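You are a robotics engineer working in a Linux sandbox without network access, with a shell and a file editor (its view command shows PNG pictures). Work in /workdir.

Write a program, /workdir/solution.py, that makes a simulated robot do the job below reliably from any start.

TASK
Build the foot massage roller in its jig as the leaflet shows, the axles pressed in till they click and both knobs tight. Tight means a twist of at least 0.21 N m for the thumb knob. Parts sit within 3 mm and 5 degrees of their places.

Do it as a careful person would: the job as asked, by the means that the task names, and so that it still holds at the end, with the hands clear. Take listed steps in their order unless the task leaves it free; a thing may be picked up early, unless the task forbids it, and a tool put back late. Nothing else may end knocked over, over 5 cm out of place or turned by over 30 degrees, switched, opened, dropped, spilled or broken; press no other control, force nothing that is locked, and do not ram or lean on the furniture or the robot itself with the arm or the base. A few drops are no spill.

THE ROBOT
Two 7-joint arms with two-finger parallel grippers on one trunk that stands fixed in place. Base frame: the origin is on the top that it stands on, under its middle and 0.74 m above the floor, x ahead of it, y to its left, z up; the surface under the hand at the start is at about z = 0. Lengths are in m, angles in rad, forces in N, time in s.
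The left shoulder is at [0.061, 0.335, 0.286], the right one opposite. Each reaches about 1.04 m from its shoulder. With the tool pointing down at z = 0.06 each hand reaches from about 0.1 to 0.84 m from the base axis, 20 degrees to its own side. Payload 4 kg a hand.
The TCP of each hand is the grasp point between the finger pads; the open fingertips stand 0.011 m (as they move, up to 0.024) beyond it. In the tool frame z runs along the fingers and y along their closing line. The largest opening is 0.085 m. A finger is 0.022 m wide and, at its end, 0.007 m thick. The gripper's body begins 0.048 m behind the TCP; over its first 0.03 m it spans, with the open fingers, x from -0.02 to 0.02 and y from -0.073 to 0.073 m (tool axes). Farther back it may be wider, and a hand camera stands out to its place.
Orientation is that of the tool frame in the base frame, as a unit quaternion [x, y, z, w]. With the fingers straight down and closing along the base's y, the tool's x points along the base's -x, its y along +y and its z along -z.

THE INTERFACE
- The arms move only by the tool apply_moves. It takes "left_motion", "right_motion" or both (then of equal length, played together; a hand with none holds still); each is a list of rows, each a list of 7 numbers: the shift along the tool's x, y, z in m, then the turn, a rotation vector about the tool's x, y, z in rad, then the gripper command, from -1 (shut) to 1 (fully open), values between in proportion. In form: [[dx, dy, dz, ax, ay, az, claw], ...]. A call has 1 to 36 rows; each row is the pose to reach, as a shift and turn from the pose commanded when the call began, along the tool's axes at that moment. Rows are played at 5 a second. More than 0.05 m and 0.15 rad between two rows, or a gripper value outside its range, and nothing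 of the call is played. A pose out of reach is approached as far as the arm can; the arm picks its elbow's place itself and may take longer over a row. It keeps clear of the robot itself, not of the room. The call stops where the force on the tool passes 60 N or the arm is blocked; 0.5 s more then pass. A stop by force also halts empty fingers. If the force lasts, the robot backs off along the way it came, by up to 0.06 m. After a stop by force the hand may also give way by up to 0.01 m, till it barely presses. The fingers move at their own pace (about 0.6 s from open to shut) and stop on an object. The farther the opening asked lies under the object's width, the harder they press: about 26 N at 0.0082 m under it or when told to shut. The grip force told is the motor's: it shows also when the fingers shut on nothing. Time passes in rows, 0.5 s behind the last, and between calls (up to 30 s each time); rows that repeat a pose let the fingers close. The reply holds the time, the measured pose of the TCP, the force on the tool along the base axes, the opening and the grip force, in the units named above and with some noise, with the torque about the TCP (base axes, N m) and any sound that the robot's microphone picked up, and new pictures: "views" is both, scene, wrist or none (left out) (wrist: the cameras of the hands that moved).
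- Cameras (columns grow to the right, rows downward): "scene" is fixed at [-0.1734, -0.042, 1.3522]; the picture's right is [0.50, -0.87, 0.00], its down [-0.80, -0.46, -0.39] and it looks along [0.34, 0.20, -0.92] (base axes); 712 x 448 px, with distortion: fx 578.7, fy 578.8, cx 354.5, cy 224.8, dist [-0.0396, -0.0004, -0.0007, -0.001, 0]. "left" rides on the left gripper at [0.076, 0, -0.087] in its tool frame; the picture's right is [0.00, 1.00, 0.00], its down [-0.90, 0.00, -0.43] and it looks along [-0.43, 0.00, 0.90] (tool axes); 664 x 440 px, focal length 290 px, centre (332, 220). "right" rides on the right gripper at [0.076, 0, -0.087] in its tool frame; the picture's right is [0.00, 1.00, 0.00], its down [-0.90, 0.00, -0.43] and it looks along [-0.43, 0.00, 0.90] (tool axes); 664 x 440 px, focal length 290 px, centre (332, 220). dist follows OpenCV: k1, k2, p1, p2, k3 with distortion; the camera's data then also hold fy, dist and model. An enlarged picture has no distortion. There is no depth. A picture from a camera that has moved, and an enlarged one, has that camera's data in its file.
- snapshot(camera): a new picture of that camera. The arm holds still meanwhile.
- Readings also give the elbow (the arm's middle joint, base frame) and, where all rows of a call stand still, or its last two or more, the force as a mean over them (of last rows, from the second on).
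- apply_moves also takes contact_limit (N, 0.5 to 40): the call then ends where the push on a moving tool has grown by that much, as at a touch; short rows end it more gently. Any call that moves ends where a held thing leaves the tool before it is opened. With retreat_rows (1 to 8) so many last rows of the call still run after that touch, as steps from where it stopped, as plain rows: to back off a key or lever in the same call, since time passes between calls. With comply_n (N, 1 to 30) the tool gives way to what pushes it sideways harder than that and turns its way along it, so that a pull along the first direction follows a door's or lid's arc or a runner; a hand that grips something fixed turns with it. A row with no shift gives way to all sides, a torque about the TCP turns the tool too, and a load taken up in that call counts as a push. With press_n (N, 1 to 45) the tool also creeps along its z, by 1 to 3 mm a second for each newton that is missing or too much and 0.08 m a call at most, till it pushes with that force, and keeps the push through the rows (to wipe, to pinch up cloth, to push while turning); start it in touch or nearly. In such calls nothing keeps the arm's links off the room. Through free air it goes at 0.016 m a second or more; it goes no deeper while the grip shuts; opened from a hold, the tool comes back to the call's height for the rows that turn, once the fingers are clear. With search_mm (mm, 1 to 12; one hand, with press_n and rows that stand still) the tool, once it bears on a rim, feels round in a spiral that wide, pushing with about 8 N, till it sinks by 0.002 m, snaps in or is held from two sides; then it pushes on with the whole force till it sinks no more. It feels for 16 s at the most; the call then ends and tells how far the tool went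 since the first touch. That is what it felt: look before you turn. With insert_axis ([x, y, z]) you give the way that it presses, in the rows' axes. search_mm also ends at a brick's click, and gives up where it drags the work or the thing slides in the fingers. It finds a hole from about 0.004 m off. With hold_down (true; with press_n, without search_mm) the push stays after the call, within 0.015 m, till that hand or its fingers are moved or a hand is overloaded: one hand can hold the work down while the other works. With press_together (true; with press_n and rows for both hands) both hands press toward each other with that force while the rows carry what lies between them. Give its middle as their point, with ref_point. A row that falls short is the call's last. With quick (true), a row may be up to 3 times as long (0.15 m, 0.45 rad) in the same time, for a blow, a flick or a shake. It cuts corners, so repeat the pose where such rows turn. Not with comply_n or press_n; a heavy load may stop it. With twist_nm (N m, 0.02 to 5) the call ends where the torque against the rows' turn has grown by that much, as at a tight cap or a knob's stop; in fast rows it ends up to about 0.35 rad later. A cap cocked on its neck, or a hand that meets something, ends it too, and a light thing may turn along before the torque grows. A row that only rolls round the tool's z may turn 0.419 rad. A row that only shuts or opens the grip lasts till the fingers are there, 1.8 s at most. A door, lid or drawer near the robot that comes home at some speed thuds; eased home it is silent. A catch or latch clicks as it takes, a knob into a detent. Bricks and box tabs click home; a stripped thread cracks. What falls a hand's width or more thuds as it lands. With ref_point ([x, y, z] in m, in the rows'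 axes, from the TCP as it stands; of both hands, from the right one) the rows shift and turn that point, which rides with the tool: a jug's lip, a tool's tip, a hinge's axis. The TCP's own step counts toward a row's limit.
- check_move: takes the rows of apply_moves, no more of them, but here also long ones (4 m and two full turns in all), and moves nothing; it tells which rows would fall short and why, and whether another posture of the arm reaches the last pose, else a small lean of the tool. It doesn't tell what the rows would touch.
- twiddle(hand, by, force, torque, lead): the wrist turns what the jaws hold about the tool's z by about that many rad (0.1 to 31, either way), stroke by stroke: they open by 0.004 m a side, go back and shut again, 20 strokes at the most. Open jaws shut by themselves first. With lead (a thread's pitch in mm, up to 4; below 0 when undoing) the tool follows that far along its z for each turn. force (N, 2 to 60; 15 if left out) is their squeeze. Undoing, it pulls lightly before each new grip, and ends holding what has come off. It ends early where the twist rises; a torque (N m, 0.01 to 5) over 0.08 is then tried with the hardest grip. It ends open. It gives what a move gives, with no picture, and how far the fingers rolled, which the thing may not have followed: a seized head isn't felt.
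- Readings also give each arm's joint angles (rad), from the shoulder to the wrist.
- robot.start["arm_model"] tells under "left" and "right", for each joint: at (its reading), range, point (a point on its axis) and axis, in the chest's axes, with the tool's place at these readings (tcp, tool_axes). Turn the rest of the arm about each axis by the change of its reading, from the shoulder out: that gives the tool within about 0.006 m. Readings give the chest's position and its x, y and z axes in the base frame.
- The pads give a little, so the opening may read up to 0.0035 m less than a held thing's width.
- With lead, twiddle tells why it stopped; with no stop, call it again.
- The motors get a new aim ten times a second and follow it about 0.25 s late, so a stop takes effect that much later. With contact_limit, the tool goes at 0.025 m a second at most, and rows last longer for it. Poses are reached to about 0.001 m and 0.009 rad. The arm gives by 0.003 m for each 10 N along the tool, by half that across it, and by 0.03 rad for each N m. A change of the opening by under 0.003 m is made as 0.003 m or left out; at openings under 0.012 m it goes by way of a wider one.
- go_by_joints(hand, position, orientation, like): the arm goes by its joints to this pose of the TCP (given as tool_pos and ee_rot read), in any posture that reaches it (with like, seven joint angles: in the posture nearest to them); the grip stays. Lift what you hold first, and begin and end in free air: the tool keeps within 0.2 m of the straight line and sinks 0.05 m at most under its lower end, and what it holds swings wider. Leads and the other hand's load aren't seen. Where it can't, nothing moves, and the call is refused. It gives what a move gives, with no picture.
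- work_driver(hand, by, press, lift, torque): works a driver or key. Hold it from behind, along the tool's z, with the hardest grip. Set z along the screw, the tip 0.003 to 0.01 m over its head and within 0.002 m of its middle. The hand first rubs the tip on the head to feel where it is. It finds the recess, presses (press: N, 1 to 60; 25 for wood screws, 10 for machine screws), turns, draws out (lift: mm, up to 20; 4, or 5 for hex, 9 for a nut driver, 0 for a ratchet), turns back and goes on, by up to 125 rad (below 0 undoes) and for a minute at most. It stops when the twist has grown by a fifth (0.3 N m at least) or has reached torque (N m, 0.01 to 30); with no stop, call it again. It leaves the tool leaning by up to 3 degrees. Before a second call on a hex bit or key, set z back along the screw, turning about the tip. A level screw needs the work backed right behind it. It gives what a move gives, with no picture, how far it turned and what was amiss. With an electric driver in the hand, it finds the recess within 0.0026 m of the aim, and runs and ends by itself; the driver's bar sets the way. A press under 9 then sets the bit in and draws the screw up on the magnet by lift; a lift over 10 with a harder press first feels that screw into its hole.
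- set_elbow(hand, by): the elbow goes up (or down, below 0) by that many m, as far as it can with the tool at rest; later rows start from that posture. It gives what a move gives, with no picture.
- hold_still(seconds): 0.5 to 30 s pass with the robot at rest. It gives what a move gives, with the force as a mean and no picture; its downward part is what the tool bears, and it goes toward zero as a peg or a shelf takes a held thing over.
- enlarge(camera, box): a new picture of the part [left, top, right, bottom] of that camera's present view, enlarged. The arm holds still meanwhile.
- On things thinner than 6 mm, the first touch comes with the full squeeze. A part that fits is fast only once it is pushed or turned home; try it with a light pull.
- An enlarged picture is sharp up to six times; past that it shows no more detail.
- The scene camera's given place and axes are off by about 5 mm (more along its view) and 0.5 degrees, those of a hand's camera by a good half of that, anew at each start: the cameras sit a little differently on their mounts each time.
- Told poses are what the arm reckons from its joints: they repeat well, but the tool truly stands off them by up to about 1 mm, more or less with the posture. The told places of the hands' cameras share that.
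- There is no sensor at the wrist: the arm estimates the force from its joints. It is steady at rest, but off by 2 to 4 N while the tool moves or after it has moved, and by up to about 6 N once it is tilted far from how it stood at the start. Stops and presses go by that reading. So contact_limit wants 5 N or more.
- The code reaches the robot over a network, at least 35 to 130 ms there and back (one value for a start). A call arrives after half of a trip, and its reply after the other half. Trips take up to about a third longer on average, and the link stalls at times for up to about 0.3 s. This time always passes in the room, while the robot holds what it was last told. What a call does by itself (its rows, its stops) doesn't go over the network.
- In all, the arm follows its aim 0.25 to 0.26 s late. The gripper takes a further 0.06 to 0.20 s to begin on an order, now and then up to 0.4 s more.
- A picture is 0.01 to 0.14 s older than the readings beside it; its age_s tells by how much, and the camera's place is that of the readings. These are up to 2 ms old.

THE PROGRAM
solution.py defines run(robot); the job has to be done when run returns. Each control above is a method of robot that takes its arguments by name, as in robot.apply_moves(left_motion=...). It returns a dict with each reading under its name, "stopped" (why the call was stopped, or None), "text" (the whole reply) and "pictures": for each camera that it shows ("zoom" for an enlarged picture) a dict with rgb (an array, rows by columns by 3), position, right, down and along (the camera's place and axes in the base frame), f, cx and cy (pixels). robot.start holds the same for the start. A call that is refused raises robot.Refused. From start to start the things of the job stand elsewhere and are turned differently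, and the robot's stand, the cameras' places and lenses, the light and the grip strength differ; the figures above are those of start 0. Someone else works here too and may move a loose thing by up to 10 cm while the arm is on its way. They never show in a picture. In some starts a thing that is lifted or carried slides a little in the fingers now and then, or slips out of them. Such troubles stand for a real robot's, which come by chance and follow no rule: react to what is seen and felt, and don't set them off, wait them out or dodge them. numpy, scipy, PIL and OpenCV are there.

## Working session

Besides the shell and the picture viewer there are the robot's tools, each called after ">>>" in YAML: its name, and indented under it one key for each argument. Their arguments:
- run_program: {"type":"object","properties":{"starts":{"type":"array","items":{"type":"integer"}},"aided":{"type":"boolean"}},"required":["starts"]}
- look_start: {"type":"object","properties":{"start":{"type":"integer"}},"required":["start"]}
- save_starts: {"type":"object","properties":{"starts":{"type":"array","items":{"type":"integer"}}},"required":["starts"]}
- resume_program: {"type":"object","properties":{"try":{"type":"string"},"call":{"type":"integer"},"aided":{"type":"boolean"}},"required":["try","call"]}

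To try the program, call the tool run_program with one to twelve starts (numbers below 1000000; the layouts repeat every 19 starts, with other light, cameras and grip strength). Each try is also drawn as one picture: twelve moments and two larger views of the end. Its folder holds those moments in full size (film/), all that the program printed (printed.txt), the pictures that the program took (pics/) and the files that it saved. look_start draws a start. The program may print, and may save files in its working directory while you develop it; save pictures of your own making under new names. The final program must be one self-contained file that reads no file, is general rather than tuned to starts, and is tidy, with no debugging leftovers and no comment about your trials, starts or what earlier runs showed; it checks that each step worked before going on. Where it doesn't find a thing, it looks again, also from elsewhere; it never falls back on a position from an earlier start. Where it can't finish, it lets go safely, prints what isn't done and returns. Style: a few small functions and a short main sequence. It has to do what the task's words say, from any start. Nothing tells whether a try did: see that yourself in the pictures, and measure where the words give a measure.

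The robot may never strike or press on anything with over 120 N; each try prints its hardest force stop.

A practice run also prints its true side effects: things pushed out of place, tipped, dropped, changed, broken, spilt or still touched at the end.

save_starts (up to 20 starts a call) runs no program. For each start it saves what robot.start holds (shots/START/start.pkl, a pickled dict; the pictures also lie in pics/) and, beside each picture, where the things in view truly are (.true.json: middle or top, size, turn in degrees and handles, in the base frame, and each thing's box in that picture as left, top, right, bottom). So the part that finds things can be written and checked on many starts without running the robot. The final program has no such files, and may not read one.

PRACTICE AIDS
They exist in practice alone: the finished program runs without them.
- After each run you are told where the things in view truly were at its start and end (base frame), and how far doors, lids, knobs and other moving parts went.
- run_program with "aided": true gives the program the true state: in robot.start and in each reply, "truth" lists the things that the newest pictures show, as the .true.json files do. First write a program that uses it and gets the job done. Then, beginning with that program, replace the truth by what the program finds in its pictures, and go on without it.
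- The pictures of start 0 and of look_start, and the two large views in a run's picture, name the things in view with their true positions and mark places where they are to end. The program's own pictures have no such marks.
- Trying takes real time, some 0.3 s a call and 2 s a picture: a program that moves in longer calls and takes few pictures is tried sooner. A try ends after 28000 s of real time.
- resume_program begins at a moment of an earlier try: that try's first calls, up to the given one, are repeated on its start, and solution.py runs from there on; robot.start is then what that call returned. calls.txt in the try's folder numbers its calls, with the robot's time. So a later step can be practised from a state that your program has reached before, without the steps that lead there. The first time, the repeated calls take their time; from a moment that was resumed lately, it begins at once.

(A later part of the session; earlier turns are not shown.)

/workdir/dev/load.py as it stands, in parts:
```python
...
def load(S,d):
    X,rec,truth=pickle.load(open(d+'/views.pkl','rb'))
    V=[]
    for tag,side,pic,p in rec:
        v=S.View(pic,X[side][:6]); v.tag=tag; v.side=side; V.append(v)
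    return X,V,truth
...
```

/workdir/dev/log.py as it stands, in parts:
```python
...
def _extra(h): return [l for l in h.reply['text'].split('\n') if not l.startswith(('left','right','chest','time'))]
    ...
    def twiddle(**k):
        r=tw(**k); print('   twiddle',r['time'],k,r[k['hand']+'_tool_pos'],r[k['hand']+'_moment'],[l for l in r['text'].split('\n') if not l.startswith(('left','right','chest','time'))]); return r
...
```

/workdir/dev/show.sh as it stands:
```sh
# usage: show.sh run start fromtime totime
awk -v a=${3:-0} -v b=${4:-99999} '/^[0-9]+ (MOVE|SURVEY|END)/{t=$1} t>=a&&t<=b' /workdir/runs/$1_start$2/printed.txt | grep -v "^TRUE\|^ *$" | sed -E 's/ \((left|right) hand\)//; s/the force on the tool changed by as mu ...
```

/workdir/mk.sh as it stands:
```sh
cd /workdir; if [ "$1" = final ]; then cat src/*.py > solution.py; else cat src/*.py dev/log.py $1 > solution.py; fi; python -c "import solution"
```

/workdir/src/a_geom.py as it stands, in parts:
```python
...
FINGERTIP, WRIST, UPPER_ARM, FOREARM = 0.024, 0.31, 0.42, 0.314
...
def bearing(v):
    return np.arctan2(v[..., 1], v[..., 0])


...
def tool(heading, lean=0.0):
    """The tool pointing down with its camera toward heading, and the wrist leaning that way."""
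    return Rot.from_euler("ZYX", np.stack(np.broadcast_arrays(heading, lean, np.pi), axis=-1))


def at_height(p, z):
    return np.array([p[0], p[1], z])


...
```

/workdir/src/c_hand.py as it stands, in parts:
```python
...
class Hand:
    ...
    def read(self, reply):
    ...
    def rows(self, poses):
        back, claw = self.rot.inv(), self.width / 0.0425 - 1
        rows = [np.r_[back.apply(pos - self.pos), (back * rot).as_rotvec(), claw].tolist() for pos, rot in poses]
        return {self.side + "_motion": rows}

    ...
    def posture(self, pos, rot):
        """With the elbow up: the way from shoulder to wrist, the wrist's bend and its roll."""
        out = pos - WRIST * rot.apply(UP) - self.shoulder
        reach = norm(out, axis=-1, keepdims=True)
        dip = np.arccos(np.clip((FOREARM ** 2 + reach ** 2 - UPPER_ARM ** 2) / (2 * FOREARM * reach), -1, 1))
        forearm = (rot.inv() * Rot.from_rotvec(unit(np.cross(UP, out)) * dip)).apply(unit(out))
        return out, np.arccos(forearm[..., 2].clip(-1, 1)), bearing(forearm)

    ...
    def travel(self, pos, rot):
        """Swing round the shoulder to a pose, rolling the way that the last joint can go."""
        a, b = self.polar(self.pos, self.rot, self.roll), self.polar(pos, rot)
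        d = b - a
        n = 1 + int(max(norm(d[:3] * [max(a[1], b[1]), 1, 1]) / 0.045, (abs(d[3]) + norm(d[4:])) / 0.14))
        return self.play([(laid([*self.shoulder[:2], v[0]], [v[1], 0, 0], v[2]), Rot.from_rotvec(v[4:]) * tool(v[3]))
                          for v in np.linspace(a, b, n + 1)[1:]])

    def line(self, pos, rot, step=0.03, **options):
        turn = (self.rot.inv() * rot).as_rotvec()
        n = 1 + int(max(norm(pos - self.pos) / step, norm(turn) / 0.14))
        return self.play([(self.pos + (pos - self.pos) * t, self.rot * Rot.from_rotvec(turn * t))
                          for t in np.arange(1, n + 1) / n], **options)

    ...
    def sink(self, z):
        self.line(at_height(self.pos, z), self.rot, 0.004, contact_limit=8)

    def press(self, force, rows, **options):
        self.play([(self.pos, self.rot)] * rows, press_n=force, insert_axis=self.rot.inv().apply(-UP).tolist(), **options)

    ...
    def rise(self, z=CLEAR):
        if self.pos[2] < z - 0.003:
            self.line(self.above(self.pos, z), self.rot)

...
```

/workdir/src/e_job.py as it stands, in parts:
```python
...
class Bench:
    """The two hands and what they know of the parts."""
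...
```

View /workdir/runs/012_start52/film.png

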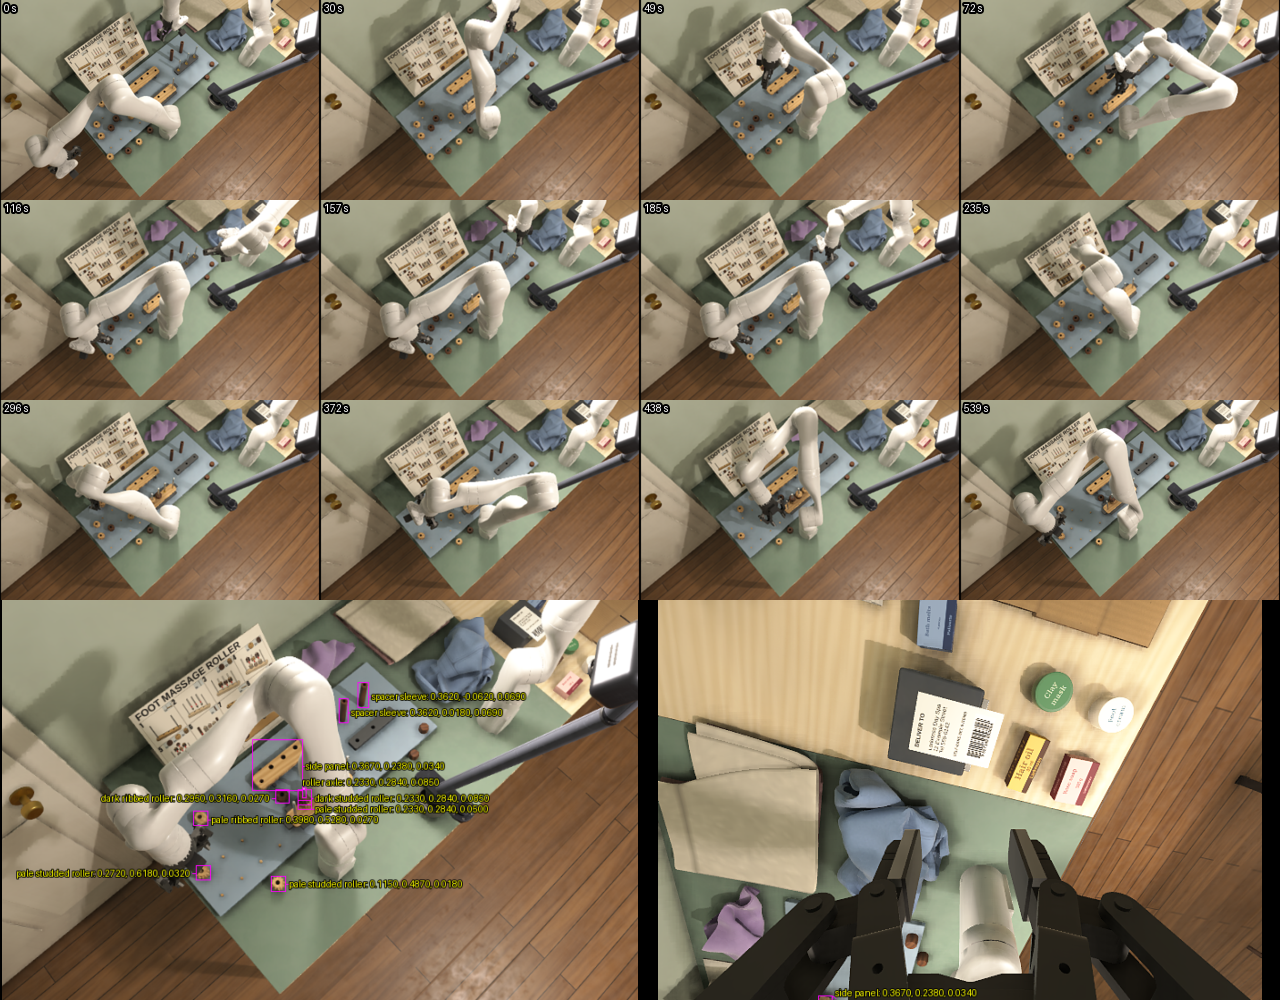

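```bash
cd /workdir && rm -rf runs/012_*/pics; python - <<'E'
import pickle,numpy as np
s=pickle.load(open('shots/0/start.pkl','rb'))
m=s['arm_model']['left']
print(m if not isinstance(m,dict) else {k:v for k,v in m.items()})
E
cat > dev/x1.py <<'E'
def run(robot):
    B=Bench(robot); R,L=B.hands
    def st(h,tag):
        r=h.reply; print(tag,r['time'],h.side[0],h.pos.round(3),np.round(r[h.side+'_joint angles'],2),np.round(r[h.side+'_elbow'],2),_extra(h))
    def joints(h,pos,rot):
        out,bend,roll=h.posture(pos,rot); reach=norm(out)
        q2=np.arctan2(norm(out[:2]),out[2])-np.arccos((UPPER_ARM**2+reach**2-FOREARM**2)/(2*UPPER_ARM*reach))
        q4=np.pi-np.arccos((UPPER_ARM**2+FOREARM**2-reach**2)/(2*UPPER_ARM*FOREARM))
        like=[-h.sign*bearing(out),q2,0,q4,0,bend,-h.sign*roll]
        try: h.read(robot.go_by_joints(hand=h.side,position=list(map(float,pos)),orientation=rot.as_quat().tolist(),like=list(map(float,like)))); st(h,'J '+str(np.round(like,2))+f' err {norm(h.pos-pos):.4f}')
        except robot.Refused as e: print('REFUSED',e)
    A=np.array
    st(L,'0')
    joints(R,R.shoulder+[0.12,-0.43,0.06],tool(-1.3)); joints(L,L.shoulder+[0.12,0.43,0.06],tool(1.3))
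    for k in range(2):
        L.travel(A([0.4,0.55,0.22]),tool(0.5)); st(L,'pick')
        L.line(A([0.4,0.55,0.12]),tool(0.5)); st(L,'down'); L.rise()
        L.travel(A([0.28,0.2,0.22]),tool(-0.8)); st(L,'goal')
    L.travel(A([0.2,0.42,0.22]),tool(0.5,0.3)); st(L,'near')
    L.travel(A([0.4,-0.15,0.22]),tool(-1,0.3)); st(L,'far')
    L.travel(A([0.28,0.2,0.3]),tool(-0.8)); st(L,'goal')
    L.read(robot.set_elbow(hand='left',by=0.2)); st(L,'elbow')
    joints(L,L.pos,L.rot)
    L.travel(A([0.2,0.55,0.35]),tool(0.5)); st(L,'hi')
    L.travel(A([0.4,0.55,0.22]),tool(0.5)); st(L,'pick')
    L.read(robot.set_elbow(hand='left',by=0.2)); st(L,'elbow')
    L.rise(0.3)
    joints(L,L.shoulder+[0.12,0.43,0.06],tool(1.3))
    joints(R,A([0.3,0.1,0.3]),tool(1.2))
    def chk(h,poses):
        r=robot.check_move(**h.rows(poses)); print('CHECK',{k:v for k,v in r.items() if k!='pictures'})
    chk(R,[(A([0.25,0.36,0.21]),tool(1.2)),(A([0.25,0.36,0.03]),tool(1.2))])
    for x in (0.2,0.18,0.16,0.14): chk(R,[(A([0.25,0.36,0.21]),tool(1.2)),(A([x,0.335,0.21]),tool(1.2)),(A([x,0.335,0.03]),tool(1.2))])
    chk(R,[(A([0.3,0.1,0.3]),tool(3.2)),(A([0.3,0.1,0.3]),tool(5.2))])
    chk(R,[(A([0.9,0.5,0.3]),tool(1.2))])
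    joints(R,A([0.12,0.335,0.3]),tool(1.2))
    joints(R,A([0.9,0.5,0.3]),tool(1.2)) if 0 else None
    st(R,'end')
    print(' '*3000)
E
sh mk.sh dev/x1.py
```

```text
{'at': [0.19618, 0.22253, 0.73409, 1.73119, -0.15621, 1.24774, -2.56581], 'range': [[-3.05433, 3.05433], [-2.19911, 2.19911], [-3.05433, 3.05433], [0.03491, 2.53073], [-3.05433, 3.05433], [-2.04204, 2.04204], [-3.05433, 3.05433]], 'point': [[0.06, 0.33, -0.1283], [0.061, 0.3353, 0.0], [0.1078, 0.3325, 0.2052], [0.1565, 0.318, 0.4095], [0.3255, 0.4201, 0.3424], [0.4098, 0.4746, 0.3088], [0.4099, 0.4745, 0.1413]], 'axis': [[0.0, 0.0, -1.0], [0.195, 0.9808, 0.0], [0.2164, -0.043, 0.9754], [-0.4961, 0.8556, 0.1478], [0.7955, 0.5161, -0.3174], [-0.5442, 0.839, 0.0002], [0.0, 0.0003, -1.0]], 'slides': [False, False, False, False, False, False, False], 'tcp': [0.4099, 0.4745, -0.0007], 'tool_axes': [[-1.0, 0.0003, 0.0], [0.0003, 1.0, 0.0003], [0.0, 0.0003, -1.0]]}
```

>>> run_program:
  starts: [0]
  aided: true

```text
start 0: the program ran to its end; ended at 70 s after 29 calls; force stops 0; side effects: none; picture: runs/013_start0/film.png
truly, at the start (base frame, m): side panel middle [0.367, 0.188, 0.034], turned -90.0 degrees; pale studded roller middle [0.099, 0.514, 0.018], turned 3.0 degrees; dark studded roller middle [0.414, 0.567, 0.032], turned -93.0 degrees; dark ribbed roller middle [0.297, 0.428, 0.027], turned -42.0 degrees; pale ribbed roller middle [0.387, 0.515, 0.027], turned 100.0 degrees; dark ribbed roller middle [0.227, 0.442, 0.027], turned -114.0 degrees; pale studded roller middle [0.453, 0.5, 0.032], turned 146.0 degrees; dark studded roller middle [0.24, 0.378, 0.032], turned -102.0 degrees; pale studded roller middle [0.433, 0.412, 0.032], turned -159.0 degrees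; spacer sleeve middle [0.362, -0.032, 0.069], turned -90.0 degrees; spacer sleeve middle [0.362, -0.112, 0.069], turned -90.0 degrees; roller axle middle [0.277, -0.012, 0.085], turned -90.0 degrees; roller axle middle [0.277, -0.077, 0.085], turned -90.0 degrees; roller axle middle [0.277, -0.142, 0.085], turned -90.0 degrees; thumb knob middle [0.208, -0.017, 0.025], turned -143.0 degrees; thumb knob middle [0.237, -0.175, 0.025], turned 79.0 degrees
truly, at the end (base frame, m): side panel middle [0.367, 0.188, 0.034], turned -90.0 degrees; dark studded roller middle [0.414, 0.567, 0.032], turned -93.0 degrees; dark ribbed roller middle [0.297, 0.428, 0.027], turned -42.0 degrees; pale ribbed roller middle [0.387, 0.515, 0.027], turned 100.0 degrees; dark ribbed roller middle [0.227, 0.442, 0.027], turned -114.0 degrees; pale studded roller middle [0.453, 0.5, 0.032], turned 146.0 degrees; dark studded roller middle [0.24, 0.378, 0.032], turned -102.0 degrees; pale studded roller middle [0.433, 0.412, 0.032], turned -159.0 degrees; spacer sleeve middle [0.362, -0.032, 0.069], turned -90.0 degrees; spacer sleeve middle [0.362, -0.112, 0.069], turned -90.0 degrees; roller axle middle [0.277, -0.012, 0.085], turned -90.0 degrees; roller axle middle [0.277, -0.077, 0.085], turned -90.0 degrees; roller axle middle [0.277, -0.142, 0.085], turned -90.0 degrees; thumb knob middle [0.208, -0.017, 0.025], turned -143.0 degrees; thumb knob middle [0.237, -0.175, 0.025], turned 79.0 degrees; roller frame middle [0.222, 0.188, 0.091], turned -90.0 degrees
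```

```bash
cd /workdir && cat runs/013_start0/printed.txt | cut -c1-700 | sed 's/  */ /g'
```

```text
0 0.0 l [0.41 0.475 0.285] [ 0.2 0.22 0.74 1.73 -0.16 1.25 -2.57] [0.16 0.32 0.7 ] []
J [-1.3 0.32 0. 1.34 0. 1.48 -0. ] err 0.0003 7.4 r [ 0.18 -0.76 0.346] [-1.25 0.33 0.08 1.34 -0.03 1.48 0.03] [ 0.1 -0.46 0.68] []
J [-1.3 0.32 0. 1.34 0. 1.48 -0. ] err 0.0005 15.6 l [0.18 0.76 0.346] [-1.27 0.32 0.04 1.34 -0.01 1.48 0.02] [0.09 0.46 0.68] []
pick 18.5 l [0.399 0.551 0.22 ] [-0.79 0.34 -0.28 1.76 0.11 1.06 -0.03] [0.15 0.43 0.68] []
down 19.9 l [0.401 0.55 0.12 ] [-0.74 0.49 -0.23 1.92 0.16 0.75 -0.08] [0.2 0.47 0.66] []
goal 24.7 l [0.277 0.2 0.221] [-0.26 0. -0.79 2.16 0.01 0.97 0.27] [0.06 0.34 0.71] []
pick 28.3 l [0.4 0.55 0.217] [-0.8 0.35 -0.29 1.76 0.1 1.06 -0.03] [0.15 0.44 0.68] []
down 29.7 l [0.4 0.55 0.12] [-0.75 0.49 -0.24 1.92 0.17 0.75 -0.08] [0.2 0.47 0.66] []
goal 34.8 l [0.281 0.2 0.221] [-0.27 0.02 -0.8 2.15 0.02 0.98 0.26] [0.06 0.34 0.71] []
near 37.9 l [0.2 0.42 0.219] [-0.78 0.03 -0.22 2.2 0.02 1.22 0.04] [0.06 0.34 0.71] []
far 43.1 l [ 0.396 -0.151 0.219] [ 0.86 1.09 -0.59 0.46 0.49 1.96 -0.1 ] [0.31 0.05 0.48] []
goal 46.6 l [0.28 0.198 0.3 ] [-0.22 -0.11 -0.66 1.96 -0.08 1.28 0.39] [0.01 0.33 0.7 ] []
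elbow 47.5 l [0.28 0.198 0.3 ] [-0.22 -0.11 -0.66 1.96 -0.08 1.27 0.39] [0.01 0.33 0.7 ] []
J [ 0.53 -0.1 0. 1.98 0. 1.27 0.26] err 0.0005 50.3 l [0.28 0.198 0.3 ] [ 0.49 -0.1 -0.03 1.98 -0.01 1.27 0.28] [0.03 0.35 0.7 ] []
hi 52.9 l [0.199 0.55 0.35 ] [-0.13 -0.2 0.72 1.85 0.13 1.44 0.33] [-0.02 0.33 0.7 ] []
pick 55.5 l [0.4 0.551 0.22 ] [-0.08 0.36 0.66 1.78 -0.24 1.08 0.33] [0.21 0.35 0.68] []
elbow 56.8 l [0.4 0.552 0.219] [-0.24 0.33 0.44 1.78 -0.16 1.06 0.24] [0.19 0.37 0.68] []
J [-1.3 0.32 0. 1.34 0. 1.48 -0. ] err 0.0006 62.2 l [0.18 0.76 0.346] [-1.26 0.32 0.06 1.34 -0.02 1.48 0.02] [0.1 0.46 0.68] []
J [1.06 0.45 0. 1.29 0. 1.4 0.14] err 0.0004 68.9 r [0.3 0.1 0.3] [ 1.03 0.45 -0.05 1.29 0.02 1.4 0.12] [ 0.16 -0.18 0.66] []
CHECK {'stopped': None, 'text': 'right hand would fall short: row 1 (row 1: joint 4 at its end (1 is at the shoulder); short by 0.021 m and 0.0 rad; another posture of the arm reaches the last pose)', 'right hand would fall short': 'row 1 (row 1: joint 4 at its end (1 is at the shoulder); short by 0.021 m and 0.0 rad; another posture of the arm reaches the last pose)', 'truth': [{'name': 'side panel', 'centre': [0.367, 0.188, 0.034], 'size': [0.224, 0.052, 0.016], 'yaw': -90.0, 'tilt': 0, 'foot_top_z': [0.026, 0.042]}, {'name': 'pale studded roller', 'centre': [0.099, 0.514, 0.018], 'size': [0.036, 0.034, 0.035], 'yaw': 3.0, 'tilt': 0, 'foot_top_z': [0.0, 0.036]}, {'name': 'dark studded roll
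CHECK {'stopped': None, 'text': 'right hand would fall short: row 1 (row 1: joint 4 at its end (1 is at the shoulder); short by 0.021 m and 0.0 rad; another posture of the arm reaches the last pose)', 'right hand would fall short': 'row 1 (row 1: joint 4 at its end (1 is at the shoulder); short by 0.021 m and 0.0 rad; another posture of the arm reaches the last pose)', 'truth': [{'name': 'side panel', 'centre': [0.367, 0.188, 0.034], 'size': [0.224, 0.052, 0.016], 'yaw': -90.0, 'tilt': 0, 'foot_top_z': [0.026, 0.042]}, {'name': 'pale studded roller', 'centre': [0.099, 0.514, 0.018], 'size': [0.036, 0.034, 0.035], 'yaw': 3.0, 'tilt': 0, 'foot_top_z': [0.0, 0.036]}, {'name': 'dark studded roll
CHECK {'stopped': None, 'text': 'right hand would fall short: row 1, 2, 3 (row 1: joint 4 at its end (1 is at the shoulder); short by 0.021 m and 0.0 rad; no clear posture reaches the last pose from here; it does with the tool turned by [0.087, 0.244, 0.0] rad about the base axes)', 'right hand would fall short': 'row 1, 2, 3 (row 1: joint 4 at its end (1 is at the shoulder); short by 0.021 m and 0.0 rad; no clear posture reaches the last pose from here; it does with the tool turned by [0.087, 0.244, 0.0] rad about the base axes)', 'truth': [{'name': 'side panel', 'centre': [0.367, 0.188, 0.034], 'size': [0.224, 0.052, 0.016], 'yaw': -90.0, 'tilt': 0, 'foot_top_z': [0.026, 0.042]}, {'name': 
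CHECK {'stopped': None, 'text': 'right hand would fall short: row 1, 2, 3 (row 1: joint 4 at its end (1 is at the shoulder); short by 0.021 m and 0.0 rad; no clear posture reaches the last pose from here)', 'right hand would fall short': 'row 1, 2, 3 (row 1: joint 4 at its end (1 is at the shoulder); short by 0.021 m and 0.0 rad; no clear posture reaches the last pose from here)', 'truth': [{'name': 'side panel', 'centre': [0.367, 0.188, 0.034], 'size': [0.224, 0.052, 0.016], 'yaw': -90.0, 'tilt': 0, 'foot_top_z': [0.026, 0.042]}, {'name': 'pale studded roller', 'centre': [0.099, 0.514, 0.018], 'size': [0.036, 0.034, 0.035], 'yaw': 3.0, 'tilt': 0, 'foot_top_z': [0.0, 0.036]}, {'name': 'dark 
CHECK {'stopped': None, 'text': 'right hand would fall short: row 1, 2, 3 (row 1: joint 4 at its end (1 is at the shoulder); short by 0.021 m and 0.0 rad; no clear posture reaches the last pose from here)', 'right hand would fall short': 'row 1, 2, 3 (row 1: joint 4 at its end (1 is at the shoulder); short by 0.021 m and 0.0 rad; no clear posture reaches the last pose from here)', 'truth': [{'name': 'side panel', 'centre': [0.367, 0.188, 0.034], 'size': [0.224, 0.052, 0.016], 'yaw': -90.0, 'tilt': 0, 'foot_top_z': [0.026, 0.042]}, {'name': 'pale studded roller', 'centre': [0.099, 0.514, 0.018], 'size': [0.036, 0.034, 0.035], 'yaw': 3.0, 'tilt': 0, 'foot_top_z': [0.0, 0.036]}, {'name': 'dark 
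CHECK {'stopped': None, 'text': 'every row is in reach', 'every row is in reach': '', 'truth': [{'name': 'side panel', 'centre': [0.367, 0.188, 0.034], 'size': [0.224, 0.052, 0.016], 'yaw': -90.0, 'tilt': 0, 'foot_top_z': [0.026, 0.042]}, {'name': 'pale studded roller', 'centre': [0.099, 0.514, 0.018], 'size': [0.036, 0.034, 0.035], 'yaw': 3.0, 'tilt': 0, 'foot_top_z': [0.0, 0.036]}, {'name': 'dark studded roller', 'centre': [0.414, 0.567, 0.032], 'size': [0.036, 0.034, 0.035], 'yaw': -93.0, 'tilt': 0, 'foot_top_z': [0.014, 0.05]}, {'name': 'dark ribbed roller', 'centre': [0.297, 0.428, 0.027], 'size': [0.036, 0.034, 0.027], 'yaw': -42.0, 'tilt': 0, 'foot_top_z': [0.014, 0.041]}, {'name': 'p
CHECK {'stopped': None, 'text': 'right hand would fall short: row 1 (row 1: joint 4 at its end (1 is at the shoulder); short by 0.538 m and 0.0 rad; no clear posture reaches the last pose from here)', 'right hand would fall short': 'row 1 (row 1: joint 4 at its end (1 is at the shoulder); short by 0.538 m and 0.0 rad; no clear posture reaches the last pose from here)', 'truth': [{'name': 'side panel', 'centre': [0.367, 0.188, 0.034], 'size': [0.224, 0.052, 0.016], 'yaw': -90.0, 'tilt': 0, 'foot_top_z': [0.026, 0.042]}, {'name': 'pale studded roller', 'centre': [0.099, 0.514, 0.018], 'size': [0.036, 0.034, 0.035], 'yaw': 3.0, 'tilt': 0, 'foot_top_z': [0.0, 0.036]}, {'name': 'dark studded roll
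solution.py:921: RuntimeWarning: invalid value encountered in arccos
 q2=np.arctan2(norm(out[:2]),out[2])-np.arccos((UPPER_ARM**2+reach**2-FOREARM**2)/(2*UPPER_ARM*reach))
solution.py:922: RuntimeWarning: invalid value encountered in arccos
 q4=np.pi-np.arccos((UPPER_ARM**2+FOREARM**2-reach**2)/(2*UPPER_ARM*FOREARM))
REFUSED NaN is not a number from -17.4533 to 17.4533
end 68.9 r [0.3 0.1 0.3] [ 1.03 0.45 -0.05 1.29 0.02 1.4 0.12] [ 0.16 -0.18 0.66] []
 
```

```bash
cd /workdir && grep "^cal" runs/012_start45/printed.txt; awk '$2>707 && $2<712' runs/012_start45/calls.txt
cat > dev/x2.py <<'E'
def run(robot):
    B=Bench(robot); R,L=B.hands; h=L
    h.jig=np.array([0.272,0.188,0]); h.read(h.reply); h.width=0
    def st(tag):
        r=h.reply; T=[(np.round((np.array(t['centre'])-[0.272,0.188,0])*1000).tolist(),t['yaw'],t['tilt']) for t in r.get('truth') or [] if 'knob' in t['name'] and t['centre'][2]>0.1]
        print(tag,r['time'],(h.pos*1000).round(1),'roll',round(h.roll,2),'F',r['left_wrist_force'],'M',r['left_moment'],h.gap,T)
    st('0'); p0=h.pos.copy(); rot=h.rot
    for d in ([0,0],[-1,0],[-2,0],[-3,0],[2,0],[0,1.5],[0,-1.5],[2,2]):
        p=at_height(p0+np.r_[d,0]*0.001,0.203); h.line(p,rot); _settle(h,p,rot)
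        h.sink(0.188); st(f'{d} sink')
        h.press(10,4,search_mm=4); st('   search')
        h.line(at_height(h.pos,0.203),rot,0.004,contact_limit=8); st('   up')
    print(' '*3000)
E
sed -i 's/^_wrap(Hand,.settle.*/_settle=Hand.settle\n&/' dev/log.py; sh mk.sh dev/x2.py
```

```text
cal [ -0.2  -0.   -5.2  -4.1  -0.9  -5.7  -0.2   0.9 272.3 188.3   0.  417.3 188.5   1.5] 0.08
cal [  0.4   2.    3.    2.4  -4.   -4.8   0.3  -0.2 270.9 188.2  -0.2 415.9 188.2   0.4] 0.08
543 708.7 s apply_moves
544 709.4 s apply_moves
545 709.5 s snapshot
546 709.5 s enlarge
547 711.5 s apply_moves
```

>>> resume_program:
  try: "012_start45"
  call: 544
  aided: true

```text
start 45: the program ran to its end; ended at 878 s after 46 calls; force stops 0; side effects: fr knob1 is still touched; picture: runs/014_start45/film.png
truly, at the start (base frame, m): side panel middle [0.417, 0.188, 0.034], turned -90.0 degrees; pale studded roller middle [0.161, 0.523, 0.018], turned -121.0 degrees; dark studded roller middle [0.409, 0.57, 0.032], turned 90.0 degrees; pale studded roller middle [0.214, 0.414, 0.032], turned 163.0 degrees; dark ribbed roller middle [0.449, 0.424, 0.027], turned 60.0 degrees; pale ribbed roller middle [0.322, 0.364, 0.027], turned -90.0 degrees; pale ribbed roller middle [0.354, 0.574, 0.027], turned -65.0 degrees; dark ribbed roller middle [0.239, 0.598, 0.027], turned -173.0 degrees; pale studded roller middle [0.467, 0.508, 0.032], turned 39.0 degrees; dark studded roller middle [0.167, 0.351, 0.017], turned -92.0 degrees; pale studded roller middle [0.322, 0.432, 0.032], turned -90.0 degrees; spacer sleeve middle [0.412, -0.032, 0.069], turned -90.0 degrees; spacer sleeve middle [0.412, -0.112, 0.069], turned -90.0 degrees; roller axle middle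 [0.327, -0.012, 0.085], turned -90.0 degrees; roller axle middle [0.327, -0.077, 0.085], turned -90.0 degrees; roller axle middle [0.327, -0.142, 0.085], turned -90.0 degrees
truly, at the end (base frame, m): side panel middle [0.272, 0.188, 0.148], turned -90.0 degrees; pale studded roller middle [0.282, 0.143, 0.121], turned 133.0 degrees; dark studded roller middle [0.283, 0.234, 0.085], turned -12.0 degrees; pale studded roller middle [0.283, 0.234, 0.121], turned 163.0 degrees; dark ribbed roller middle [0.283, 0.188, 0.045], turned -40.0 degrees; pale ribbed roller middle [0.283, 0.188, 0.099], turned -90.0 degrees; pale ribbed roller middle [0.283, 0.188, 0.072], turned -179.0 degrees; dark ribbed roller middle [0.283, 0.188, 0.125], turned 79.0 degrees; pale studded roller middle [0.283, 0.233, 0.05], turned -98.0 degrees; dark studded roller middle [0.282, 0.143, 0.085], turned 47.0 degrees; pale studded roller middle [0.282, 0.142, 0.05], turned 139.0 degrees; spacer sleeve middle [0.268, 0.282, 0.085], turned -112.0 degrees; spacer sleeve middle [0.268, 0.094, 0.085], turned -95.0 degrees; thumb knob middle [0.156, -0.09, 0.011], turned -155.0 degrees; roller frame middle [0.272, 0.188, 0.091], turned -90.0 degrees; roller work board middle [0.357, 0.188, 0.018], turned -90.0 degrees
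```

```bash
cd /workdir; ls runs | tail -3; W=250 sh dev/show.sh 014 45 | grep -v "CONTACT" | sed 's/ play.*gap [0-9.]* /     /'
```

```text
013_start0
014_start45
x010_start26
0 709.4 [-4.9 94.3 210.8] roll 0.11 F [-1.1, 1.8, 2.3] M [-0.18, 0.02, 0.13] 0.028 []
[0, 0] sink 713.0 [-4.8 94.2 195.3] roll 0.07 F [-1.1, 0.6, 1.8] M [0.01, -0.05, 0.01] 0.028 []
     ['went: [0.0025, 0.0023, -0.0045]'] 
 search 730.2 [-2.3 96.6 190.6] roll 0.07 F [-4.2, -1.3, 10.1] M [-0.31, 0.08, 0.09] 0.0276 []
 up 731.4 [-2.7 96.1 190.7] roll 0.05 F [-1.5, -2.0, 1.5] M [-0.32, 0.08, 0.01] 0.0276 []
[-1, 0] sink 734.3 [-5.7 94.8 192.7] roll 0.05 F [-0.8, 2.2, -0.9] M [-0.05, 0.23, 0.12] 0.0276 []
     ['went: [0.0009, 0.0008, 0.0001]'] 
 search 751.7 [-4.6 95.8 190. ] roll 0.04 F [-2.3, 1.1, 6.7] M [-0.04, 0.19, -0.03] 0.0276 []
 up 753.0 [-4.6 96.1 201. ] roll 0.05 F [0.2, 0.5, -1.0] M [0.05, 0.22, -0.01] 0.0276 []
[-2, 0] sink 755.1 [-6.9 94.1 194.3] roll 0.05 F [0.2, 1.9, 2.6] M [-0.2, 0.09, 0.02] 0.0276 []
     ['went: [0.0002, 0.001, -0.0055]'] 
 search 772.1 [-6.6 95.2 188.8] roll 0.06 F [0.1, 6.7, 7.8] M [-0.16, 0.02, 0.06] 0.0276 []
 up 773.4 [-8.2 94.6 189.9] roll 0.05 F [0.4, 4.0, 1.8] M [-0.01, 0.04, 0.15] 0.0276 []
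[-3, 0] sink 775.5 [-7.6 93.7 193.5] roll 0.04 F [-1.5, 1.8, 2.6] M [-0.19, -0.1, 0.07] 0.0276 []
     ['went: [0.0046, 0.0017, -0.0046]'] 
 search 792.5 [-2.7 95.3 188.8] roll 0.02 F [-4.3, 3.2, 9.9] M [-0.08, -0.32, 0.09] 0.0276 []
 up 793.7 [-3.1 94.8 192.7] roll 0.02 F [-3.3, 0.6, 8.2] M [-0.19, -0.2, 0.07] 0.0276 []
[2, 0] sink 798.2 [-3.7 94.8 192.8] roll 0.02 F [0.0, 0.3, 1.5] M [0.07, 0.18, 0.08] 0.0276 []
     ['went: [0.0001, 0.0009, -0.0043]'] 
 search 815.4 [-3.2 95.6 188.3] roll 0.03 F [-2.5, 0.7, 8.4] M [-0.18, 0.05, 0.07] 0.0276 []
 up 816.5 [-4.7 95.5 188.3] roll 0.02 F [-2.0, 1.5, -0.8] M [-0.16, 0.06, 0.04] 0.0276 []
[0, 1.5] sink 819.5 [-5.1 96.5 192.2] roll 0.01 F [0.6, 0.6, 0.4] M [0.08, 0.22, 0.12] 0.0276 []
     ['went: [0.0001, 0.0055, -0.0041]'] 
 search 836.5 [-4.8 102. 187.9] roll -0.06 F [-5.4, -7.3, 9.6] M [-0.57, 0.14, 0.04] 0.0276 []
 up 837.6 [-4.8 101.1 188.1] roll -0.06 F [-1.4, -1.9, 0.6] M [-0.18, -0.09, 0.05] 0.0276 []
[0, -1.5] sink 843.8 [-5. 92.7 192. ] roll 0.03 F [-3.3, 1.1, 1.9] M [-0.05, -0.33, 0.0] 0.0276 []
     ['went: [-0.004, 0.0072, -0.0041]', 'stopped in row 4: it sank and bears again, or is held from two sides] 
 search 855.2 [-8.8 99.8 187.7] roll -0.01 F [-0.7, -3.3, 0.5] M [0.1, -0.07, 0.05] 0.0276 []
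 up 856.2 [-9.1 98.8 187.8] roll -0.02 F [0.9, -3.4, -0.1] M [-0.17, 0.12, 0.03] 0.0276 []
[2, 2] sink 859.9 [-3.1 96. 192.2] roll 0.0 F [-0.9, 1.4, 1.4] M [-0.03, -0.11, 0.13] 0.0276 []
     ['went: [0.0049, -0.0021, 0.0]'] 
 search 877.1 [2.1 93.9 191.7] roll -0.02 F [-2.8, -1.3, 9.0] M [-0.09, 0.08, -0.04] 0.0276 []
 up 878.2 [1. 95. 200.2] roll 0.02 F [-0.8, -0.6, -2.2] M [0.19, -0.09, -0.02] 0.0276 []
```

```bash
cd /workdir && cat > dev/x2.py <<'E'
def run(robot):
    B=Bench(robot); R,L=B.hands; h=L
    h.jig=np.array([0.272,0.188,0]); h.read(h.reply); h.width=0
    def st(tag):
        r=h.reply
        print('>',tag,r['time'],(h.pos*1000).round(1),'F',r['left_wrist_force'],'M',r['left_moment'],h.gap,_extra(h))
    st('0'); p0=h.pos.copy(); rot=h.rot
    def peck(d):
        h.line(at_height(h.pos,0.2),rot)
        p=at_height(p0+np.r_[d,0]*0.001,0.198); h.line(p,rot); _settle(h,p,rot); a=h.pos.copy()
        h.press(7,4); st(f'{d} {(a*1000).round(1)}')
    for d in [[6,0]]+[[x,y] for y in (-1.3,0,1.3,2.6) for x in (-2.6,-1.3,0,1.3,2.6)]+[[0,1.3]]: peck(d)
    def tw(**k):
        h.read(robot.twiddle(hand='left',**k)); st(str(k)); return h.reply['stopped']
    for _ in range(4):
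        if tw(by=31,lead=1.25,torque=0.32): break
    tw(by=31,lead=1.25,torque=0.32)
    tw(by=-1,torque=0.18); tw(by=-1,torque=0.25); tw(by=-1,torque=0.32); tw(by=-1,torque=0.4)
    for t in (0.32,0.4,0.5,0.7,1.0): tw(by=3,lead=1.25,torque=t)
    print(' '*3000)
E
sh mk.sh dev/x2.py
```

```text
(no output)
```

>>> resume_program:
  try: "012_start45"
  call: 544

```text
start 45: the program ran to its end; ended at 1223 s after 111 calls; force stops 0; side effects: none; picture: runs/015_start45/film.png
truly, at the start (base frame, m): side panel middle [0.417, 0.188, 0.034], turned -90.0 degrees; pale studded roller middle [0.161, 0.523, 0.018], turned -121.0 degrees; dark studded roller middle [0.409, 0.57, 0.032], turned 90.0 degrees; pale studded roller middle [0.214, 0.414, 0.032], turned 163.0 degrees; dark ribbed roller middle [0.449, 0.424, 0.027], turned 60.0 degrees; pale ribbed roller middle [0.322, 0.364, 0.027], turned -90.0 degrees; pale ribbed roller middle [0.354, 0.574, 0.027], turned -65.0 degrees; dark ribbed roller middle [0.239, 0.598, 0.027], turned -173.0 degrees; pale studded roller middle [0.467, 0.508, 0.032], turned 39.0 degrees; dark studded roller middle [0.167, 0.351, 0.017], turned -92.0 degrees; pale studded roller middle [0.322, 0.432, 0.032], turned -90.0 degrees; spacer sleeve middle [0.412, -0.032, 0.069], turned -90.0 degrees; spacer sleeve middle [0.412, -0.112, 0.069], turned -90.0 degrees; roller axle middle [0.327, -0.012, 0.085], turned -90.0 degrees; roller axle middle [0.327, -0.077, 0.085], turned -90.0 degrees; roller axle middle [0.327, -0.142, 0.085], turned -90.0 degrees
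truly, at the end (base frame, m): side panel middle [0.272, 0.189, 0.148], turned -90.0 degrees; pale studded roller middle [0.282, 0.142, 0.121], turned 134.0 degrees; dark studded roller middle [0.284, 0.234, 0.085], turned -12.0 degrees; pale studded roller middle [0.283, 0.235, 0.121], turned 163.0 degrees; dark ribbed roller middle [0.283, 0.188, 0.045], turned -40.0 degrees; pale ribbed roller middle [0.284, 0.188, 0.099], turned -90.0 degrees; pale ribbed roller middle [0.283, 0.188, 0.072], turned -180.0 degrees; dark ribbed roller middle [0.284, 0.188, 0.125], turned 78.0 degrees; pale studded roller middle [0.284, 0.234, 0.05], turned -98.0 degrees; dark studded roller middle [0.282, 0.143, 0.085], turned 47.0 degrees; pale studded roller middle [0.282, 0.142, 0.05], turned 140.0 degrees; spacer sleeve middle [0.268, 0.282, 0.085], turned -114.0 degrees; spacer sleeve middle [0.267, 0.094, 0.085], turned -96.0 degrees; roller axle middle [0.283, 0.189, 0.085], turned -75.0 degrees; roller axle middle [0.283, 0.235, 0.085], turned -60.0 degrees; roller axle middle [0.283, 0.143, 0.085], turned -61.0 degrees
```

```bash
cd /workdir; grep "^>" runs/015_start45/printed.txt | sed 's/  */ /g; s/the twist at the wrist rose to the torque asked for/TORQUE/' | cut -c1-220
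```

```text
> 0 709.4 [ -4.9 94.3 210.8] F [-1.1, 1.8, 2.3] M [-0.18, 0.02, 0.13] 0.028 []
> [6, 0] [ 0.8 94.2 198. ] 715.3 [ 1.5 94.1 195.2] F [-3.4, 0.9, 7.7] M [0.0, -0.1, 0.08] 0.028 []
> [-2.6, -1.3] [ -7.7 93.1 198. ] 720.5 [ -7.1 92.9 195.2] F [-0.6, 0.4, 5.1] M [-0.01, -0.06, 0.12] 0.028 []
> [-1.3, -1.3] [ -5.8 93. 198.5] 724.1 [ -5.8 93. 195.1] F [-3.0, -1.9, 6.5] M [0.12, -0.15, 0.06] 0.028 []
> [0, -1.3] [ -4.5 92.9 198.3] 727.7 [ -4.2 92.8 195.1] F [-3.0, 0.8, 6.5] M [-0.02, 0.01, 0.01] 0.028 []
> [1.3, -1.3] [ -3.6 92.8 198.4] 731.3 [ -3.1 92.4 195.1] F [-2.8, 1.9, 7.5] M [-0.09, 0.04, 0.13] 0.028 []
> [2.6, -1.3] [ -2.5 93.3 198. ] 734.1 [ -2.2 93. 195.4] F [-2.6, 2.0, 7.0] M [-0.11, 0.12, 0.03] 0.028 []
> [-2.6, 0] [ -7.7 94.2 197.4] 737.0 [ -7.7 94.4 192.6] F [0.6, 2.1, 2.5] M [-0.14, 0.02, 0.08] 0.028 []
> [-1.3, 0] [ -6.1 94.6 198.4] 739.9 [ -5.9 94. 192.3] F [-1.7, 1.6, 1.1] M [0.0, 0.01, 0.09] 0.028 []
> [0, 0] [ -5.2 94.7 197.8] 742.8 [ -5.1 94.6 194.7] F [-2.1, 1.2, 3.6] M [-0.19, 0.01, 0.13] 0.028 []
> [1.3, 0] [ -3.1 94.5 197.9] 745.7 [ -3.1 94.2 195.3] F [-2.3, 1.7, 5.7] M [-0.19, -0.25, 0.03] 0.028 []
> [2.6, 0] [ -2.4 94.4 198.1] 752.3 [ -2.4 94.1 195.1] F [-1.5, 1.8, 7.8] M [-0.21, 0.19, 0.13] 0.028 []
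> [-2.6, 1.3] [ -7.1 95.9 198.2] 758.9 [ -7.5 95.1 192.4] F [0.6, -0.5, 0.4] M [-0.25, 0.01, 0.09] 0.028 []
> [-1.3, 1.3] [ -6.5 95.2 197.6] 764.0 [ -6.5 95.5 190.5] F [-3.3, 2.2, 8.4] M [-0.18, 0.12, 0.14] 0.0276 []
> [0, 1.3] [ -4.2 95.2 198.2] 770.6 [ -4.5 95. 195.3] F [-3.1, 1.9, 7.2] M [-0.2, -0.09, 0.17] 0.0276 []
> [1.3, 1.3] [ -3.4 95.8 198.1] 773.5 [ -3.3 95.3 195.3] F [-2.3, 2.4, 7.8] M [-0.1, 0.04, 0.07] 0.0276 []
> [2.6, 1.3] [ -2.2 95.9 198.1] 776.3 [ -2. 95.7 195.1] F [-2.0, 3.6, 7.3] M [-0.05, -0.23, 0.13] 0.0276 []
> [-2.6, 2.6] [ -7.8 97.4 198.2] 779.9 [ -7.4 97.1 195.1] F [-2.3, 2.0, 5.4] M [-0.21, -0.08, 0.07] 0.0276 []
> [-1.3, 2.6] [ -6.2 96.7 198.2] 782.8 [ -5.7 96.5 195.1] F [-3.3, 2.8, 7.4] M [-0.31, -0.15, 0.14] 0.0276 []
> [0, 2.6] [ -5.2 97.3 198. ] 786.5 [ -4.5 96.6 195.3] F [-4.2, 1.3, 7.0] M [-0.28, -0.37, 0.22] 0.0276 []
> [1.3, 2.6] [ -3.1 97. 198.3] 790.2 [ -3.3 96.8 195.1] F [-2.8, 1.8, 4.4] M [-0.14, -0.25, 0.15] 0.0276 []
> [2.6, 2.6] [ -2.2 96.8 198.6] 793.1 [ -1.6 96.5 195. ] F [-2.9, 1.0, 5.0] M [-0.15, -0.11, 0.12] 0.0276 []
> [0, 1.3] [ -5.1 95.4 197.9] 795.9 [ -4.4 95.3 195.3] F [-3.4, 0.9, 7.1] M [0.03, -0.15, 0.18] 0.0276 []
> {'by': 31, 'lead': 1.25, 'torque': 0.32} 863.3 [ -3. 95. 197.3] F [-1.7, 0.8, 0.0] M [-0.05, -0.11, 0.18] 0.042 ['fingers rolled: 16.93', 'strokes: 6']
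> {'by': 31, 'lead': 1.25, 'torque': 0.32} 922.5 [ -3.6 94.6 196.2] F [-0.5, 0.6, -0.5] M [0.03, 0.07, 0.04] 0.042 ['fingers rolled: 12.566', 'strokes: 5']
> {'by': 31, 'lead': 1.25, 'torque': 0.32} 982.2 [ -3.8 95.2 193.8] F [-1.8, 1.5, 0.5] M [-0.17, -0.16, 0.06] 0.042 ['fingers rolled: 12.566', 'strokes: 5']
> {'by': 31, 'lead': 1.25, 'torque': 0.32} 1042.6 [ -4.4 95.1 191.6] F [-0.9, 0.7, 1.7] M [0.03, 0.0, 0.07] 0.042 ['fingers rolled: 12.566', 'strokes: 5']
> {'by': 31, 'lead': 1.25, 'torque': 0.32} 1092.1 [ -4.2 95. 190.2] F [0.9, 1.8, -1.0] M [-0.08, 0.11, -0.02] 0.042 ['fingers rolled: 6.51', 'strokes: 5', 'stopped: TORQUE']
> {'by': -1, 'torque': 0.18} 1103.5 [ -3.8 94.9 190.1] F [-2.6, 0.2, -1.0] M [0.14, -0.21, 0.03] 0.042 ['fingers rolled: 0.0', 'strokes: 2', 'stopped: TORQUE']
> {'by': -1, 'torque': 0.25} 1114.8 [ -3.8 94.8 190.1] F [-0.9, 0.5, -0.4] M [0.04, -0.03, 0.01] 0.042 ['fingers rolled: -0.035', 'strokes: 2', 'stopped: TORQUE']
> {'by': -1, 'torque': 0.32} 1122.0 [ -3.9 94.7 190.3] F [-0.2, 0.4, 0.2] M [-0.07, 0.17, 0.01] 0.042 ['fingers rolled: -0.995', 'strokes: 1']
> {'by': -1, 'torque': 0.4} 1128.3 [ -4.1 94.9 190.6] F [-3.1, 0.9, 1.3] M [-0.09, -0.27, -0.01] 0.042 ['fingers rolled: -0.995', 'strokes: 1']
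> {'by': 3, 'lead': 1.25, 'torque': 0.32} 1145.4 [ -4.3 95. 192.1] F [-2.6, 1.0, -0.9] M [-0.03, -0.25, 0.07] 0.0428 ['fingers rolled: 2.234', 'strokes: 3', 'stopped: TORQUE']
> {'by': 3, 'lead': 1.25, 'torque': 0.4} 1157.3 [ -4.6 94.8 192.6] F [-1.6, 0.2, -0.8] M [0.03, 0.02, 0.0] 0.0416 ['fingers rolled: 0.035', 'strokes: 2', 'stopped: TORQUE']
> {'by': 3, 'lead': 1.25, 'torque': 0.5} 1168.9 [ -4.2 95.2 192.6] F [-0.1, 0.5, -0.5] M [0.1, 0.14, 0.07] 0.0416 ['fingers rolled: 0.017', 'strokes: 2', 'stopped: TORQUE']
> {'by': 3, 'lead': 1.25, 'torque': 0.7} 1204.5 [ -3.1 93.9 193.2] F [-1.8, 1.1, 0.4] M [-0.07, -0.15, 0.09] 0.042 ['fingers rolled: 2.391', 'strokes: 5', 'stopped: TORQUE']
> {'by': 3, 'lead': 1.25, 'torque': 1.0} 1222.8 [ -3.8 93.7 193.2] F [-1.0, 1.5, -0.5] M [-0.26, -0.12, -0.04] 0.0424 ['fingers rolled: 3.002', 'strokes: 3']
```

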